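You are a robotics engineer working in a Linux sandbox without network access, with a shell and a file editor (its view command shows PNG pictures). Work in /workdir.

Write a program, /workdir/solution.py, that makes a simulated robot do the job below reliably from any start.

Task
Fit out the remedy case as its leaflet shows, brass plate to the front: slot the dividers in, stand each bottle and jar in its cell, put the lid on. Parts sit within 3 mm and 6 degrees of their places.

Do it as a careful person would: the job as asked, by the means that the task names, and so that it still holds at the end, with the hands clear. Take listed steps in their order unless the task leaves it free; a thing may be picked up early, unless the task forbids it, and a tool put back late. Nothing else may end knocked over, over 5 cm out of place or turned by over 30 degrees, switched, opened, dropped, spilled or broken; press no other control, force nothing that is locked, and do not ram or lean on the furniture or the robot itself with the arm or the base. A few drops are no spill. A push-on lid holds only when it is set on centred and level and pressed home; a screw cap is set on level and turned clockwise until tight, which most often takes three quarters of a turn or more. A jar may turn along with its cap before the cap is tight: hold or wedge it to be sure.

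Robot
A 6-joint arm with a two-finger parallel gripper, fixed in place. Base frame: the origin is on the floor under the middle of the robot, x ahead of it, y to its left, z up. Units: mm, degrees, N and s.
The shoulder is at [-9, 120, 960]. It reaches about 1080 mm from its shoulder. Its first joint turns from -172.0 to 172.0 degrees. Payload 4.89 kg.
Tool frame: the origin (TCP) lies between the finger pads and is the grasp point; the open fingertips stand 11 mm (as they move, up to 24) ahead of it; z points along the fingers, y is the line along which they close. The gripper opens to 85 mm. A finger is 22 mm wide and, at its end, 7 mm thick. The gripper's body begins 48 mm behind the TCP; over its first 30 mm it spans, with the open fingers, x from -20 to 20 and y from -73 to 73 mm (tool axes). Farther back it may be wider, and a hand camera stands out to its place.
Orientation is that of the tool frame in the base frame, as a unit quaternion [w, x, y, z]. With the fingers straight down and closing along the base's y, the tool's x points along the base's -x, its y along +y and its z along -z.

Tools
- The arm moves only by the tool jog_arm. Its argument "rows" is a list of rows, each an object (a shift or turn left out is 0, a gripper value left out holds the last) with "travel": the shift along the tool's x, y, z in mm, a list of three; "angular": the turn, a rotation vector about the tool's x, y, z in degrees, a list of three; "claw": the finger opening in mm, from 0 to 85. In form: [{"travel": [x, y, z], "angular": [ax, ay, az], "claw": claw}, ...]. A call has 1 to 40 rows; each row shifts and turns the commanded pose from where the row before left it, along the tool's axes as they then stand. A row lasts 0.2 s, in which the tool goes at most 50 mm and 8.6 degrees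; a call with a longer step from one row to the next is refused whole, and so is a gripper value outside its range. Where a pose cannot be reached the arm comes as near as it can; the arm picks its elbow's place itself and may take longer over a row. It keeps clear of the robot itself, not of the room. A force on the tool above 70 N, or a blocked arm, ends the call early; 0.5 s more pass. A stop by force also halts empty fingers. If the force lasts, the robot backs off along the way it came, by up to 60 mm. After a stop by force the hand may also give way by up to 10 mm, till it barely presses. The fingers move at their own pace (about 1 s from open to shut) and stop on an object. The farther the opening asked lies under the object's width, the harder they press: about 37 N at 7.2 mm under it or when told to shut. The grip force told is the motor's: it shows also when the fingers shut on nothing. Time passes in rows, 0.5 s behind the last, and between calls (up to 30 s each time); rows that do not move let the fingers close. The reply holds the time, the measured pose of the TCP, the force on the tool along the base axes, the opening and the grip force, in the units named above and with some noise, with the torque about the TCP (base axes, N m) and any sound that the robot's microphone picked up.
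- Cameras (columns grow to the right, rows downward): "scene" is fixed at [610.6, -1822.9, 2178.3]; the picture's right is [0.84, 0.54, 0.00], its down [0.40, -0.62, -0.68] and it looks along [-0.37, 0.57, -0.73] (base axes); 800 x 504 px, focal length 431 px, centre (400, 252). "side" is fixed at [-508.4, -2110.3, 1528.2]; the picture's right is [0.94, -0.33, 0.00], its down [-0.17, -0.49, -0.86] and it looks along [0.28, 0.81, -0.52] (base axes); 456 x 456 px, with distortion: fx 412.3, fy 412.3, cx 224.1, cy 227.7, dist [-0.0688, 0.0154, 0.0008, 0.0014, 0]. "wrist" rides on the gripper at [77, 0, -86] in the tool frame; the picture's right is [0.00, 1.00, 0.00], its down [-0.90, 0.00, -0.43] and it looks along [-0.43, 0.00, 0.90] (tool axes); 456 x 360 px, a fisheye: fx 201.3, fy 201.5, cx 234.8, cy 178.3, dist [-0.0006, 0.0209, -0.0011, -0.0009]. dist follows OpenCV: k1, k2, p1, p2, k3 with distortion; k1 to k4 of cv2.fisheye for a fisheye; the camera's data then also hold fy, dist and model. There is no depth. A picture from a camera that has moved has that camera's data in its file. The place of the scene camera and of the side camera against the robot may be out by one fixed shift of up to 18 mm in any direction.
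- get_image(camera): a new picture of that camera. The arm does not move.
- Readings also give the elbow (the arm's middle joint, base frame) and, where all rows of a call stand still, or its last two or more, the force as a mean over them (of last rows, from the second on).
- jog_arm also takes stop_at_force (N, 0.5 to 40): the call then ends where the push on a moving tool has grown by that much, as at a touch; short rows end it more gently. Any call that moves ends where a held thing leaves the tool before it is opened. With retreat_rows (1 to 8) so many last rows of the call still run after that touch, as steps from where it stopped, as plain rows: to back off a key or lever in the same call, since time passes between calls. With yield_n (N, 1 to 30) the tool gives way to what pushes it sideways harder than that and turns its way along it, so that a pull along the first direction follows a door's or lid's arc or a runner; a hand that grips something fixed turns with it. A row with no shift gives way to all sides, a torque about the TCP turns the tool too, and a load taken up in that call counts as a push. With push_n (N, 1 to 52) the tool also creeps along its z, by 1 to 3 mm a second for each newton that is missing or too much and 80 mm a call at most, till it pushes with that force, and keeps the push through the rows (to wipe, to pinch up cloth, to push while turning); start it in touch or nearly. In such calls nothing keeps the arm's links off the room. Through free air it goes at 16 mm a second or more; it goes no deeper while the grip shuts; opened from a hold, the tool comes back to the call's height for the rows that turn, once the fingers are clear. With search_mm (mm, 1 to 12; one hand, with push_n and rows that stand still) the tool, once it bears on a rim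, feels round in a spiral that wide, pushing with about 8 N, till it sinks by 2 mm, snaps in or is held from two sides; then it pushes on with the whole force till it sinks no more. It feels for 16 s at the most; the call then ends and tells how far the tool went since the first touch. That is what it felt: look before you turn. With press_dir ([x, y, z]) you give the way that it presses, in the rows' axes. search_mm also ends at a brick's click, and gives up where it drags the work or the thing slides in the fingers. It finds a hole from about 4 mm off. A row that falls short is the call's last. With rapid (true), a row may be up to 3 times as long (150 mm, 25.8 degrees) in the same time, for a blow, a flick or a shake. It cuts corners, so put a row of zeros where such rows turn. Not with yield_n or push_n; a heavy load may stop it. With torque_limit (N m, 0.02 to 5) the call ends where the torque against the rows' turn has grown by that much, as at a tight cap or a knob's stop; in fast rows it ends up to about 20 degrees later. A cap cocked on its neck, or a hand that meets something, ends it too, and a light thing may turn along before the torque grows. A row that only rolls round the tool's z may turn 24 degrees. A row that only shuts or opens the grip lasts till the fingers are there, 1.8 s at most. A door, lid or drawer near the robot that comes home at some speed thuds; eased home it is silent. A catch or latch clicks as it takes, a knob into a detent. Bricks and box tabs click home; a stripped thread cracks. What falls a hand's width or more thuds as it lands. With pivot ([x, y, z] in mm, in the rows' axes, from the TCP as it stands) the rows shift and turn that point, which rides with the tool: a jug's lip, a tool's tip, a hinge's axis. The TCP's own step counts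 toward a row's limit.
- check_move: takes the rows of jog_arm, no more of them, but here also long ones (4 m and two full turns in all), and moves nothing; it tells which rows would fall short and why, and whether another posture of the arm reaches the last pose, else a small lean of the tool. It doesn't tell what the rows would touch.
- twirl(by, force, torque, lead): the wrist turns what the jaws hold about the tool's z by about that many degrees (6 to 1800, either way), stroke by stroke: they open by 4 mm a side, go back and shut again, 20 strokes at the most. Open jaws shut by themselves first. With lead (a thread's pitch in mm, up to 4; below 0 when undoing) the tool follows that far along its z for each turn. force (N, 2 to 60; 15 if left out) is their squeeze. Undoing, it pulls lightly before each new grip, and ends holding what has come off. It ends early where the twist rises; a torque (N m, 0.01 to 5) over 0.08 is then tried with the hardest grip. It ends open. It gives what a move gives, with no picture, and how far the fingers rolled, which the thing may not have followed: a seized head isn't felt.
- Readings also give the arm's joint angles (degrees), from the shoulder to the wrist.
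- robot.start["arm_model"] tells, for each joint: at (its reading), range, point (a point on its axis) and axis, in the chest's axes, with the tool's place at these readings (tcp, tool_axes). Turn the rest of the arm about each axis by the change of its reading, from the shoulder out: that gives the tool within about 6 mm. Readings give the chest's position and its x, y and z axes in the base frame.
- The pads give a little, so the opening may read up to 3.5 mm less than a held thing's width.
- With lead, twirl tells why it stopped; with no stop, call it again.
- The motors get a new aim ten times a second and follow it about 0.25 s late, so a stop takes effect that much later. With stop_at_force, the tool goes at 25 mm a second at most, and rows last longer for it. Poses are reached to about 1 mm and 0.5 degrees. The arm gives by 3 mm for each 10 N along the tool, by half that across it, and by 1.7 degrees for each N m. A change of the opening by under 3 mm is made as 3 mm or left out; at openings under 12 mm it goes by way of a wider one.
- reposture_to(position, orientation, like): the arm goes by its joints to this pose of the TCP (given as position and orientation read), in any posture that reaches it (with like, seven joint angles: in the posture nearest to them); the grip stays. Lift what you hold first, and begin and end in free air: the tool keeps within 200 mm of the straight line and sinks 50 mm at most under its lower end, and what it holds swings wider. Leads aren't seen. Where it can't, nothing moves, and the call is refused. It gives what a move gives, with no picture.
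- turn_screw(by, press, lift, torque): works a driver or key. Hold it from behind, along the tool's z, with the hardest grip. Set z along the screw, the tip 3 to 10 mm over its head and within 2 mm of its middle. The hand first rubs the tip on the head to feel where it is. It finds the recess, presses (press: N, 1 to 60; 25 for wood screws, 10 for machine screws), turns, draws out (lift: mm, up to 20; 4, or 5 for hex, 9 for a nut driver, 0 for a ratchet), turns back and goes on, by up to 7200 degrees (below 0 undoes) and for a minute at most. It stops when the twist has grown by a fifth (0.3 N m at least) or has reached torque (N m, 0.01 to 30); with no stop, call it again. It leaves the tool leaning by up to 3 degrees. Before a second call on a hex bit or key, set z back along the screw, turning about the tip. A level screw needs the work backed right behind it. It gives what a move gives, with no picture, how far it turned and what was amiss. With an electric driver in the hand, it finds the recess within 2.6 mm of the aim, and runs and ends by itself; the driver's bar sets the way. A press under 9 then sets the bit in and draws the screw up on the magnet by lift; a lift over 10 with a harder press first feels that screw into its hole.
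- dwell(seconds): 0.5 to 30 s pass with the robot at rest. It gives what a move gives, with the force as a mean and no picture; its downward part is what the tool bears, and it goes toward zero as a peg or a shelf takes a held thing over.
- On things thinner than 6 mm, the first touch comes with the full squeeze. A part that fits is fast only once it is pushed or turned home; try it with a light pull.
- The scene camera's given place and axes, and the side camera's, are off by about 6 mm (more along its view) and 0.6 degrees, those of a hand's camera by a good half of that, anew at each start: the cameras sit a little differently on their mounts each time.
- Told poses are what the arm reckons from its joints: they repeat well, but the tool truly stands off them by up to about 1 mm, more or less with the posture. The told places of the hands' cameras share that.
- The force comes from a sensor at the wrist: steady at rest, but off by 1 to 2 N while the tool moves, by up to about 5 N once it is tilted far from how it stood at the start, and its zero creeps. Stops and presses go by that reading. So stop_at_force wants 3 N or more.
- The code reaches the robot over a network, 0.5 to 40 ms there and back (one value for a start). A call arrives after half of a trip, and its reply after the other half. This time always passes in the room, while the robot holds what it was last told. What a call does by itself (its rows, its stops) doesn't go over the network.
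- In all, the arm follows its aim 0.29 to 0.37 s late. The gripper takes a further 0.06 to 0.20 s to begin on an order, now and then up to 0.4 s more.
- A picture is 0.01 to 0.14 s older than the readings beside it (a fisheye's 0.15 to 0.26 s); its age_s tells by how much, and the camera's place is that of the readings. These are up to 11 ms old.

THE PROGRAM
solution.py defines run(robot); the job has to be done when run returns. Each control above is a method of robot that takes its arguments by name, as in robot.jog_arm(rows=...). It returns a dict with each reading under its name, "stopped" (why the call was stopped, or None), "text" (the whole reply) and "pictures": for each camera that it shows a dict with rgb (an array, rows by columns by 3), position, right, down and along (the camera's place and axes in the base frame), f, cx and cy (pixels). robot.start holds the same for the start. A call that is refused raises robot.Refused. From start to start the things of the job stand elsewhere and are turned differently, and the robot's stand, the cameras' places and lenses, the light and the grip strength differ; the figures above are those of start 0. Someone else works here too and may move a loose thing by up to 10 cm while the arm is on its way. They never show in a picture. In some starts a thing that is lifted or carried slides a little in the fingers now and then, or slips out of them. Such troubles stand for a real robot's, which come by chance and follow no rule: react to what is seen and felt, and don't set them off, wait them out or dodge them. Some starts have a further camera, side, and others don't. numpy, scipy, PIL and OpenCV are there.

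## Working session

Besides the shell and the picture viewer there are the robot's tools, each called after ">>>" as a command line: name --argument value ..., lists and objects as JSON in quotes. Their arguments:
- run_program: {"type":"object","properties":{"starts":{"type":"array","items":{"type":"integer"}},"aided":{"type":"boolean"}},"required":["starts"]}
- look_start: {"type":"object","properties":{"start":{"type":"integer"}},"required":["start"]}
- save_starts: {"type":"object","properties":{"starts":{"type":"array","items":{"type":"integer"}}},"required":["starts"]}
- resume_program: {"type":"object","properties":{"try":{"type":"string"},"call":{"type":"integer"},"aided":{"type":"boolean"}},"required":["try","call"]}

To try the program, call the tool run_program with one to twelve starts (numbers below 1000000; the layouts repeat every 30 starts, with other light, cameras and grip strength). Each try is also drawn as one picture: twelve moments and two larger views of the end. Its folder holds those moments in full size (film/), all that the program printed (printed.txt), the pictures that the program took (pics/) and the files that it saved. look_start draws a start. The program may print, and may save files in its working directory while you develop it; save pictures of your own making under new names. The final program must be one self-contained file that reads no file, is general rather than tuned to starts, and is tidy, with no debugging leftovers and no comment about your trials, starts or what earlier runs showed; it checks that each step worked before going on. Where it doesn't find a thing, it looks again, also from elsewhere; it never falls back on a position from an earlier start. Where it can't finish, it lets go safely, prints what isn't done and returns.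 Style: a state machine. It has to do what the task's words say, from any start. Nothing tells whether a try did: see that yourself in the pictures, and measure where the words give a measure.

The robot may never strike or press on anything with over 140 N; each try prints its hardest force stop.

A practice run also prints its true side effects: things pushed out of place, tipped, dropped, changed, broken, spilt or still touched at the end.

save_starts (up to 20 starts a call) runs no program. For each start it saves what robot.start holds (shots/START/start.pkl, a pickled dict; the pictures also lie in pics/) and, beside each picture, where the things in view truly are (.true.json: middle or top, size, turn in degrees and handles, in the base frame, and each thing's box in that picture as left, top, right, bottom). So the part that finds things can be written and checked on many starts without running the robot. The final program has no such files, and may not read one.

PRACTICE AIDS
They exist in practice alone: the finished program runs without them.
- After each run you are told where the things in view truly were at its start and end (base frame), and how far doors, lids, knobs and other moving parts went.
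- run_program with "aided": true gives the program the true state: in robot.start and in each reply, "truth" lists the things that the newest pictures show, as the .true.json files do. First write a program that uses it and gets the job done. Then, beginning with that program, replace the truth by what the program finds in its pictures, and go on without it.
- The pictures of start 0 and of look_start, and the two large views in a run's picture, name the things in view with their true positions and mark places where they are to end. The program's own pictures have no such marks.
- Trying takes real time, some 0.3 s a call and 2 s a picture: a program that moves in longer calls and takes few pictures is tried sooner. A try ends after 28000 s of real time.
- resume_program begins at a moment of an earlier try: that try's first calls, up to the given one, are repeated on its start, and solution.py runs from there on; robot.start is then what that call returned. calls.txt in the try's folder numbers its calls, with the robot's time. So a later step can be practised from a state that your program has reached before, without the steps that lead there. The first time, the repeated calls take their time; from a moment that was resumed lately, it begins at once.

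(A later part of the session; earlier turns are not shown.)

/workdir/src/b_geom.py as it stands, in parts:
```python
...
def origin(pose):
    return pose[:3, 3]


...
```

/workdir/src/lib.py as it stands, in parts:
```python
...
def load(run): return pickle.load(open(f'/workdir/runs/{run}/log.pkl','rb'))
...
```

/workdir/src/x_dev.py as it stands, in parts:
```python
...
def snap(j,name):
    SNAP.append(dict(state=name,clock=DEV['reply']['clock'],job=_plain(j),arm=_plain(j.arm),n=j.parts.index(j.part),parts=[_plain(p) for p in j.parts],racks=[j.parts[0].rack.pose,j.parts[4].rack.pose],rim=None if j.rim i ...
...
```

>>> run_program --starts '[162,163,164,165,166,157,92,168]' --aided true

```text
start 162: the program ran to its end; ended at 933 s after 910 calls; force stops 0; side effects: none; picture: runs/028_start162/film.png
truly, at the start (base frame, mm): short divider middle [733.0, 331.0, 775.0], turned -91.0 degrees; short divider middle [732.0, 291.0, 775.0], turned -91.0 degrees; short divider middle [732.0, 251.0, 775.0], turned -91.0 degrees; short divider middle [731.0, 211.0, 775.0], turned -91.0 degrees; long divider middle [825.0, 269.0, 775.0], turned -91.0 degrees; hawthorn tincture bottle middle [576.0, -137.0, 791.0], turned -91.0 degrees; valerian tincture bottle middle [605.0, 268.0, 791.0], turned -123.0 degrees; arnica tincture bottle middle [644.0, -258.0, 791.0], turned -91.0 degrees; thyme tincture bottle middle [641.0, 172.0, 791.0], turned -45.0 degrees; yarrow tincture bottle middle [578.0, -317.0, 791.0], turned -91.0 degrees; corked violet jar middle [588.0, 363.0, 792.0], turned -91.0 degrees; corked marigold jar middle [648.0, -318.0, 792.0], turned -91.0 degrees; corked sage jar middle [580.0, -197.0, 792.0], turned -91.0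 degrees; corked rose jar middle [581.0, 208.0, 792.0], turned -91.0 degrees; corked linden jar middle [645.0, -168.0, 792.0], turned -91.0 degrees; case lid middle [779.0, -235.0, 796.0], turned -91.0 degrees
truly, at the end (base frame, mm): short divider middle [692.0, 81.0, 782.0], turned -91.0 degrees; short divider middle [692.0, 41.0, 782.0], turned -91.0 degrees; short divider middle [691.0, 2.0, 782.0], turned -90.0 degrees; short divider middle [691.0, -38.0, 782.0], turned -90.0 degrees; long divider middle [692.0, 22.0, 782.0], turned -91.0 degrees; hawthorn tincture bottle middle [562.0, -88.0, 769.0], turned 43.0 degrees; valerian tincture bottle middle [582.0, 216.0, 769.0], turned 3.0 degrees; arnica tincture bottle middle [712.0, 20.0, 801.0], turned -91.0 degrees; thyme tincture bottle middle [692.0, 56.0, 818.0], turned 68.0 degrees; yarrow tincture bottle middle [576.0, -264.0, 769.0], turned -174.0 degrees; corked violet jar middle [572.0, 326.0, 769.0], turned -20.0 degrees; corked marigold jar middle [711.0, -174.0, 794.0], turned -91.0 degrees; corked sage jar middle [611.0, -156.0, 769.0], turned -23.0 degrees; corked rose jar middle [654.0, 195.0, 769.0], turned 12.0 degrees; corked linden jar middle [656.0, -166.0, 792.0], turned -91.0 degrees; case lid middle [780.0, -235.0, 796.0], turned -91.0 degrees

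start 163: the program ran to its end; ended at 867 s after 1238 calls; force stops 0; side effects: none; picture: runs/028_start163/film.png
truly, at the start (base frame, mm): short divider middle [838.0, 456.0, 775.0], turned -86.0 degrees; short divider middle [841.0, 416.0, 775.0], turned -86.0 degrees; short divider middle [844.0, 376.0, 775.0], turned -86.0 degrees; short divider middle [847.0, 336.0, 775.0], turned -86.0 degrees; long divider middle [935.0, 403.0, 775.0], turned -86.0 degrees; hawthorn tincture bottle middle [724.0, -24.0, 791.0], turned -86.0 degrees; valerian tincture bottle middle [698.0, 385.0, 791.0], turned -86.0 degrees; arnica tincture bottle middle [803.0, -139.0, 791.0], turned -86.0 degrees; thyme tincture bottle middle [760.0, 299.0, 791.0], turned -86.0 degrees; yarrow tincture bottle middle [743.0, -204.0, 791.0], turned -86.0 degrees; corked violet jar middle [691.0, 475.0, 792.0], turned -86.0 degrees; corked marigold jar middle [816.0, -215.0, 792.0], turned 71.0 degrees; corked sage jar middle [734.0, -84.0, 792.0], turned -86.0 degrees; corked rose jar middle [680.0, 330.0, 792.0], turned 128.0 degrees; corked linden jar middle [796.0, -49.0, 792.0], turned -86.0 degrees; case lid middle [936.0, -104.0, 796.0], turned -86.0 degrees
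truly, at the end (base frame, mm): short divider middle [822.0, 203.0, 782.0], turned -86.0 degrees; short divider middle [825.0, 163.0, 782.0], turned -87.0 degrees; short divider middle [827.0, 124.0, 782.0], turned -87.0 degrees; short divider middle [830.0, 84.0, 782.0], turned -86.0 degrees; long divider middle [826.0, 144.0, 782.0], turned -87.0 degrees; hawthorn tincture bottle middle [763.0, 18.0, 768.0], turned 96.0 degrees; valerian tincture bottle middle [746.0, 371.0, 769.0], turned -105.0 degrees; arnica tincture bottle middle [819.0, -91.0, 769.0], turned -20.0 degrees; thyme tincture bottle middle [761.0, 298.0, 791.0], turned -87.0 degrees; yarrow tincture bottle middle [725.0, -157.0, 769.0], turned -157.0 degrees; corked violet jar middle [801.0, 222.0, 802.0], turned -81.0 degrees; corked marigold jar middle [803.0, 182.0, 802.0], turned 71.0 degrees; corked sage jar middle [761.0, -30.0, 768.0], turned -43.0 degrees; corked rose jar middle [681.0, 327.0, 792.0], turned 128.0 degrees; corked linden jar middle [810.0, 63.0, 802.0], turned -86.0 degrees; case lid middle [936.0, -104.0, 796.0], turned -86.0 degrees
thyme bottle: the part slipped out of the fingers

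start 164: the program ran to its end; ended at 1269 s after 1318 calls; force stops 0; side effects: rc hawthorn broken; picture: runs/028_start164/film.png
truly, at the start (base frame, mm): short divider middle [734.0, 314.0, 775.0], turned -97.0 degrees; short divider middle [729.0, 274.0, 775.0], turned -97.0 degrees; short divider middle [724.0, 234.0, 775.0], turned -97.0 degrees; short divider middle [719.0, 194.0, 775.0], turned -97.0 degrees; long divider middle [819.0, 243.0, 775.0], turned -97.0 degrees; hawthorn tincture bottle middle [515.0, -137.0, 791.0], turned 17.0 degrees; valerian tincture bottle middle [583.0, 272.0, 791.0], turned -97.0 degrees; arnica tincture bottle middle [585.0, -249.0, 791.0], turned -29.0 degrees; thyme tincture bottle middle [626.0, 176.0, 791.0], turned -97.0 degrees; yarrow tincture bottle middle [511.0, -314.0, 791.0], turned -97.0 degrees; corked violet jar middle [593.0, 361.0, 792.0], turned -97.0 degrees; corked marigold jar middle [581.0, -323.0, 792.0], turned -97.0 degrees; corked sage jar middle [526.0, -195.0, 792.0], turned -97.0 degrees; corked rose jar middle [570.0, 208.0, 792.0], turned -97.0 degrees; corked linden jar middle [594.0, -173.0, 792.0], turned -97.0 degrees; case lid middle [720.0, -254.0, 796.0], turned -97.0 degrees
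truly, at the end (base frame, mm): short divider middle [667.0, 70.0, 782.0], turned -96.0 degrees; short divider middle [662.0, 30.0, 782.0], turned -96.0 degrees; short divider middle [657.0, -9.0, 782.0], turned -96.0 degrees; short divider middle [654.0, -48.0, 782.0], turned -96.0 degrees; long divider middle [660.0, 11.0, 782.0], turned -96.0 degrees; hawthorn tincture bottle middle [5463.0, -5117.0, -59970.0], turned 66.0 degrees; valerian tincture bottle middle [697.0, 140.0, 769.0], turned -93.0 degrees; arnica tincture bottle middle [681.0, 8.0, 801.0], turned -30.0 degrees; thyme tincture bottle middle [625.0, 149.0, 791.0], turned -100.0 degrees; yarrow tincture bottle middle [621.0, -268.0, 769.0], turned -163.0 degrees; corked violet jar middle [703.0, 483.0, 757.0], turned 24.0 degrees; corked marigold jar middle [639.0, -429.0, 757.0], turned -26.0 degrees; corked sage jar middle [523.0, -196.0, 792.0], turned -98.0 degrees; corked rose jar middle [688.0, 86.0, 802.0], turned -81.0 degrees; corked linden jar middle [539.0, -149.0, 769.0], turned 29.0 degrees; case lid middle [720.0, -254.0, 796.0], turned -97.0 degrees
hawthorn bottle: row 12 goes too far
hawthorn bottle: it is not to be seen
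hawthorn bottle: it is not to be seen

start 165: the program ran to its end; ended at 817 s after 946 calls; force stops 0; side effects: none; picture: runs/028_start165/film.png
truly, at the start (base frame, mm): short divider middle [644.0, 664.0, 775.0], turned -77.0 degrees; short divider middle [653.0, 625.0, 775.0], turned -77.0 degrees; short divider middle [662.0, 586.0, 775.0], turned -77.0 degrees; short divider middle [670.0, 547.0, 775.0], turned -77.0 degrees; long divider middle [748.0, 626.0, 775.0], turned -77.0 degrees; hawthorn tincture bottle middle [600.0, 173.0, 791.0], turned -77.0 degrees; valerian tincture bottle middle [516.0, 574.0, 791.0], turned -77.0 degrees; arnica tincture bottle middle [694.0, 71.0, 791.0], turned -77.0 degrees; thyme tincture bottle middle [602.0, 504.0, 791.0], turned 107.0 degrees; yarrow tincture bottle middle [653.0, 18.0, 791.0], turned 17.0 degrees; corked violet jar middle [496.0, 662.0, 792.0], turned -77.0 degrees; corked marigold jar middle [712.0, 14.0, 792.0], turned -77.0 degrees; corked sage jar middle [618.0, 116.0, 792.0], turned -77.0 degrees; corked rose jar middle [525.0, 510.0, 792.0], turned -77.0 degrees; corked linden jar middle [681.0, 143.0, 792.0], turned 19.0 degrees; case lid middle [821.0, 125.0, 796.0], turned -77.0 degrees
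truly, at the end (base frame, mm): short divider middle [662.0, 413.0, 782.0], turned -77.0 degrees; short divider middle [671.0, 373.0, 782.0], turned -77.0 degrees; short divider middle [679.0, 334.0, 782.0], turned -77.0 degrees; short divider middle [688.0, 295.0, 782.0], turned -77.0 degrees; long divider middle [675.0, 353.0, 782.0], turned -77.0 degrees; hawthorn tincture bottle middle [677.0, 437.0, 801.0], turned -78.0 degrees; valerian tincture bottle middle [532.0, 550.0, 791.0], turned -78.0 degrees; arnica tincture bottle middle [694.0, 359.0, 801.0], turned -77.0 degrees; thyme tincture bottle middle [563.0, 524.0, 769.0], turned 175.0 degrees; yarrow tincture bottle middle [712.0, 281.0, 801.0], turned 17.0 degrees; corked violet jar middle [636.0, 427.0, 802.0], turned -77.0 degrees; corked marigold jar middle [706.0, 16.0, 769.0], turned -1.0 degrees; corked sage jar middle [640.0, 76.0, 769.0], turned 8.0 degrees; corked rose jar middle [664.0, 308.0, 802.0], turned -84.0 degrees; corked linden jar middle [726.0, 194.0, 769.0], turned 166.0 degrees; case lid middle [821.0, 125.0, 796.0], turned -77.0 degrees

start 166: the program ran to its end; ended at 917 s after 1218 calls; force stops 0; side effects: none; picture: runs/028_start166/film.png
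truly, at the start (base frame, mm): short divider middle [809.0, 471.0, 775.0], turned -84.0 degrees; short divider middle [814.0, 431.0, 775.0], turned -84.0 degrees; short divider middle [818.0, 391.0, 775.0], turned -84.0 degrees; short divider middle [823.0, 351.0, 775.0], turned -84.0 degrees; long divider middle [908.0, 422.0, 775.0], turned -84.0 degrees; hawthorn tincture bottle middle [713.0, -13.0, 791.0], turned -84.0 degrees; valerian tincture bottle middle [672.0, 395.0, 791.0], turned -84.0 degrees; arnica tincture bottle middle [796.0, -125.0, 791.0], turned -84.0 degrees; thyme tincture bottle middle [737.0, 312.0, 791.0], turned -84.0 degrees; yarrow tincture bottle middle [738.0, -191.0, 791.0], turned -84.0 degrees; corked violet jar middle [658.0, 452.0, 792.0], turned 144.0 degrees; corked marigold jar middle [808.0, -184.0, 792.0], turned -84.0 degrees; corked sage jar middle [725.0, -72.0, 792.0], turned -84.0 degrees; corked rose jar middle [674.0, 330.0, 792.0], turned -84.0 degrees; corked linden jar middle [786.0, -35.0, 792.0], turned -84.0 degrees; case lid middle [927.0, -84.0, 796.0], turned -84.0 degrees
truly, at the end (base frame, mm): short divider middle [800.0, 218.0, 782.0], turned -83.0 degrees; short divider middle [804.0, 178.0, 782.0], turned -83.0 degrees; short divider middle [810.0, 139.0, 782.0], turned -83.0 degrees; short divider middle [814.0, 99.0, 782.0], turned -83.0 degrees; long divider middle [807.0, 159.0, 782.0], turned -83.0 degrees; hawthorn tincture bottle middle [694.0, 36.0, 769.0], turned -157.0 degrees; valerian tincture bottle middle [822.0, 201.0, 801.0], turned -83.0 degrees; arnica tincture bottle middle [826.0, -154.0, 769.0], turned -126.0 degrees; thyme tincture bottle middle [753.0, 342.0, 769.0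], turned -175.0 degrees; yarrow tincture bottle middle [725.0, -140.0, 769.0], turned -165.0 degrees; corked violet jar middle [776.0, 237.0, 804.0], turned 141.0 degrees; corked marigold jar middle [807.0, -186.0, 792.0], turned -84.0 degrees; corked sage jar middle [784.0, 209.0, 829.0], turned -95.0 degrees; corked rose jar middle [657.0, 296.0, 769.0], turned -131.0 degrees; corked linden jar middle [852.0, -62.0, 768.0], turned -155.0 degrees; case lid middle [927.0, -84.0, 796.0], turned -84.0 degrees

start 157: the program ran to its end; ended at 1351 s after 1428 calls; force stops 0; side effects: rc hawthorn broken; picture: runs/028_start157/film.png
truly, at the start (base frame, mm): short divider middle [703.0, 460.0, 775.0], turned -82.0 degrees; short divider middle [709.0, 421.0, 775.0], turned -82.0 degrees; short divider middle [715.0, 381.0, 775.0], turned -82.0 degrees; short divider middle [721.0, 342.0, 775.0], turned -82.0 degrees; long divider middle [804.0, 415.0, 775.0], turned -82.0 degrees; hawthorn tincture bottle middle [623.0, -26.0, 791.0], turned -82.0 degrees; valerian tincture bottle middle [568.0, 380.0, 791.0], turned -82.0 degrees; arnica tincture bottle middle [710.0, -135.0, 791.0], turned -82.0 degrees; thyme tincture bottle middle [636.0, 299.0, 791.0], turned -82.0 degrees; yarrow tincture bottle middle [654.0, -204.0, 791.0], turned -82.0 degrees; corked violet jar middle [555.0, 469.0, 792.0], turned -82.0 degrees; corked marigold jar middle [707.0, -192.0, 792.0], turned 58.0 degrees; corked sage jar middle [637.0, -85.0, 792.0], turned -82.0 degrees; corked rose jar middle [573.0, 315.0, 792.0], turned -82.0 degrees; corked linden jar middle [707.0, -63.0, 792.0], turned -148.0 degrees; case lid middle [840.0, -91.0, 796.0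], turned -82.0 degrees
truly, at the end (base frame, mm): short divider middle [703.0, 208.0, 782.0], turned -82.0 degrees; short divider middle [709.0, 168.0, 782.0], turned -82.0 degrees; short divider middle [714.0, 129.0, 782.0], turned -81.0 degrees; short divider middle [720.0, 89.0, 782.0], turned -81.0 degrees; long divider middle [712.0, 148.0, 782.0], turned -82.0 degrees; hawthorn tincture bottle middle [6681.0, -3576.0, -60001.0], turned -166.0 degrees; valerian tincture bottle middle [727.0, 190.0, 801.0], turned -82.0 degrees; arnica tincture bottle middle [712.0, -139.0, 791.0], turned -82.0 degrees; thyme tincture bottle middle [608.0, 277.0, 769.0], turned -64.0 degrees; yarrow tincture bottle middle [643.0, -280.0, 760.0], turned 64.0 degrees; corked violet jar middle [682.0, 206.0, 819.0], turned -58.0 degrees; corked marigold jar middle [693.0, -193.0, 792.0], turned 56.0 degrees; corked sage jar middle [640.0, -93.0, 792.0], turned -82.0 degrees; corked rose jar middle [721.0, 229.0, 802.0], turned -80.0 degrees; corked linden jar middle [707.0, -63.0, 792.0], turned -148.0 degrees; case lid middle [840.0, -91.0, 796.0], turned -82.0 degrees
hawthorn bottle: row 12 goes too far
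hawthorn bottle: it is not to be seen

start 92: the program ran to its end; ended at 836 s after 815 calls; force stops 0; side effects: rc hawthorn broken; picture: runs/028_start92/film.png
truly, at the start (base frame, mm): short divider middle [747.0, 302.0, 775.0], turned -98.0 degrees; short divider middle [742.0, 263.0, 775.0], turned -98.0 degrees; short divider middle [736.0, 223.0, 775.0], turned -98.0 degrees; short divider middle [731.0, 183.0, 775.0], turned -98.0 degrees; long divider middle [831.0, 230.0, 775.0], turned -98.0 degrees; hawthorn tincture bottle middle [518.0, -142.0, 791.0], turned -14.0 degrees; valerian tincture bottle middle [595.0, 262.0, 791.0], turned -98.0 degrees; arnica tincture bottle middle [589.0, -272.0, 791.0], turned -98.0 degrees; thyme tincture bottle middle [638.0, 165.0, 791.0], turned -98.0 degrees; yarrow tincture bottle middle [517.0, -323.0, 791.0], turned -98.0 degrees; corked violet jar middle [607.0, 351.0, 792.0], turned -98.0 degrees; corked marigold jar middle [586.0, -332.0, 792.0], turned -98.0 degrees; corked sage jar middle [533.0, -204.0, 792.0], turned -98.0 degrees; corked rose jar middle [582.0, 198.0, 792.0], turned -98.0 degrees; corked linden jar middle [590.0, -196.0, 792.0], turned 29.0 degrees; case lid middle [726.0, -265.0, 796.0], turned -98.0 degrees
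truly, at the end (base frame, mm): short divider middle [678.0, 59.0, 782.0], turned -98.0 degrees; short divider middle [673.0, 19.0, 782.0], turned -98.0 degrees; short divider middle [668.0, -20.0, 782.0], turned -98.0 degrees; short divider middle [662.0, -60.0, 782.0], turned -98.0 degrees; long divider middle [671.0, 0.0, 782.0], turned -98.0 degrees; hawthorn tincture bottle middle [5388.0, -5182.0, -59961.0], turned 16.0 degrees; valerian tincture bottle middle [696.0, 36.0, 801.0], turned -98.0 degrees; arnica tincture bottle middle [503.0, -145.0, 769.0], turned -171.0 degrees; thyme tincture bottle middle [685.0, -42.0, 801.0], turned -98.0 degrees; yarrow tincture bottle middle [551.0, -420.0, 757.0], turned -27.0 degrees; corked violet jar middle [600.0, 343.0, 792.0], turned -96.0 degrees; corked marigold jar middle [656.0, 42.0, 802.0], turned -98.0 degrees; corked sage jar middle [651.0, 2.0, 802.0], turned -98.0 degrees; corked rose jar middle [610.0, 186.0, 769.0], turned -119.0 degrees; corked linden jar middle [581.0, -198.0, 792.0], turned 29.0 degrees; case lid middle [726.0, -265.0, 796.0], turned -98.0 degrees

start 168: the program ran to its end; ended at 1268 s after 1491 calls; force stops 0; side effects: rc hawthorn broken; picture: runs/028_start168/film.png
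truly, at the start (base frame, mm): short divider middle [663.0, 617.0, 775.0], turned -77.0 degrees; short divider middle [672.0, 578.0, 775.0], turned -77.0 degrees; short divider middle [681.0, 539.0, 775.0], turned -77.0 degrees; short divider middle [690.0, 500.0, 775.0], turned -77.0 degrees; long divider middle [767.0, 579.0, 775.0], turned -77.0 degrees; hawthorn tincture bottle middle [625.0, 125.0, 791.0], turned -77.0 degrees; valerian tincture bottle middle [535.0, 525.0, 791.0], turned -77.0 degrees; arnica tincture bottle middle [720.0, 24.0, 791.0], turned -77.0 degrees; thyme tincture bottle middle [610.0, 450.0, 791.0], turned -77.0 degrees; yarrow tincture bottle middle [671.0, -49.0, 791.0], turned -77.0 degrees; corked violet jar middle [515.0, 612.0, 792.0], turned -77.0 degrees; corked marigold jar middle [728.0, -33.0, 792.0], turned -139.0 degrees; corked sage jar middle [643.0, 67.0, 792.0], turned -77.0 degrees; corked rose jar middle [546.0, 460.0, 792.0], turned -77.0 degrees; corked linden jar middle [693.0, 91.0, 792.0], turned 169.0 degrees; case lid middle [846.0, 79.0, 796.0], turned -77.0 degrees
truly, at the end (base frame, mm): short divider middle [684.0, 364.0, 782.0], turned -77.0 degrees; short divider middle [694.0, 326.0, 782.0], turned -77.0 degrees; short divider middle [702.0, 287.0, 782.0], turned -77.0 degrees; short divider middle [712.0, 248.0, 782.0], turned -76.0 degrees; long divider middle [698.0, 306.0, 782.0], turned -76.0 degrees; hawthorn tincture bottle middle [6971.0, -2889.0, -60002.0], turned -153.0 degrees; valerian tincture bottle middle [535.0, 525.0, 791.0], turned -77.0 degrees; arnica tincture bottle middle [720.0, 24.0, 791.0], turned -77.0 degrees; thyme tincture bottle middle [610.0, 450.0, 791.0],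 turned -77.0 degrees; yarrow tincture bottle middle [671.0, -49.0, 791.0], turned -77.0 degrees; corked violet jar middle [515.0, 612.0, 792.0], turned -77.0 degrees; corked marigold jar middle [728.0, -33.0, 792.0], turned -139.0 degrees; corked sage jar middle [643.0, 67.0, 792.0], turned -77.0 degrees; corked rose jar middle [545.0, 460.0, 792.0], turned -77.0 degrees; corked linden jar middle [693.0, 91.0, 792.0], turned 169.0 degrees; case lid middle [846.0, 79.0, 796.0], turned -77.0 degrees
hawthorn bottle: row 12 goes too far
hawthorn bottle: it is not to be seen
hawthorn bottle: it is not to be seen
hawthorn bottle: it is not to be seen
hawthorn bottle: it is not to be seen
hawthorn bottle: it is not to be seen
hawthorn bottle: it is not to be seen
hawthorn bottle: it is not to be seen
hawthorn bottle: it is not to be seen
```

```bash
cd /workdir/runs; for s in 162 163 164 165 166 157 92 168; do echo "== $s: $(grep CASE 028_start$s/dev.txt | sed 's/CASE //; s/ bottle//; s/ jar//; s/  */ /g' | tr '\n' ';' | cut -c1-420)"; done; grep -B3 -A6 'insert hawthorn' 028_start92/dev.txt | cut -c1-150 | head -14; cd ../src; python - <<'E'
exec(open('lib.py').read())
for r in (164,157,92,168,162,163,166):
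    s=[s for s in pickle.load(open(f'/workdir/runs/028_start{r}/snap.pkl','rb')) if s['state']=='pick' and s['n']==5][0]
    c=s['job']['case']; rng=np.random.default_rng(int(abs(c[0,3]*1000))%100000+1)
    kind=rng.choice(['lift','lift','lift','way','none','none']); t=rng.normal(0,9,2); print(r,kind,t,rng.uniform(30,100) if kind=='lift' else rng.uniform(.1,.6),origin(inv(c)@s['parts'][5]['pose']))
E
```

```text
== 162: hawthorn lift [-140 -121 17] 90;valerian lift [-82 195 17] 90;thyme way [ 0 34 66] 87;yarrow lift [-113 -287 17] 90;violet lift [-122 303 17] 90;marigold way [ 21 -196 42] 31;sage lift [ -79 -179 17] 90;rose way [-39 173 17] 90;linden lift [ -34 -188 40] 0;
== 163: hawthorn lift [ -66 -154 16] 90;valerian lift [-67 232 16] 90;arnica lift [ -20 -233 16] 90;thyme natural Missing [-56 159 38] 0;yarrow lift [-118 -294 16] 90;sage lift [ -75 -169 15] 90;rose lift [-133 192 39] 0;
== 164: valerian way [ 24 132 17] 90;thyme lift [-49 133 39] 42;yarrow way [ -10 -282 17] 90;violet lift [ -6 473 5] 90;marigold natural Missing [ 25 -440 5] 90;sage lift [-115 -220 40] 0;rose natural Missing [20 77 50] 0;linden lift [-104 -172 17] 90;
== 165: valerian way [-94 222 39] 0;thyme way [-70 191 17] 90;marigold way [ -44 -337 17] 90;sage lift [ -95 -263 17] 90;rose case [-20 -43 50] 0;linden lift [ 15 -167 17] 90;
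== 166: hawthorn lift [-127 -108 16] 90;arnica lift [ -5 -295 16] 90;thyme way [-30 189 16] 90;yarrow lift [-119 -286 16] 90;marigold lift [ -44 -342 39] 0;sage case [-16 52 76] 34;rose way [-130 155 16] 90;linden way [ 17 -225 15] 90;
== 157: arnica lift [ -42 -286 39] 0;thyme lift [-84 141 17] 90;yarrow lift [-119 -348 39] 0;violet case [-21 60 67] 69;marigold lift [ -55 -337 40] 0;sage lift [-107 -230 40] 0;rose natural Missing [21 77 50] 0;linden lift [ -36 -210 40] 0;
== 92: hawthorn lift [-195 -134 6] 105;arnica way [-146 -166 17] 90;yarrow lift [ -62 -432 5] 90;violet lift [-116 330 40] 0;rose lift [-85 176 17] 90;linden lift [ -62 -208 40] 0;
== 168: 
164 lift [-6.43  9.53] 37.57190860424605 [-129.94 -161.76    0.  ]
157 way [-7.31  0.61] 0.5085012553388518 [-112.57 -160.84    0.  ]
92 lift [ 7.02 12.49] 80.1233631166484 [-132.92 -160.97    0.  ]
168 way [-3.92  0.7 ] 0.5000821133477397 [-114.12 -159.26    0.  ]
162 lift [ 2.74 11.72] 57.718729288619926 [-114.46 -158.78    0.  ]
163 lift [  2.56 -11.12] 49.532822180158426 [-111.41 -161.72    0.  ]
166 lift [7.26 2.55] 32.693627386989135 [-115.12 -158.69    0.  ]
```

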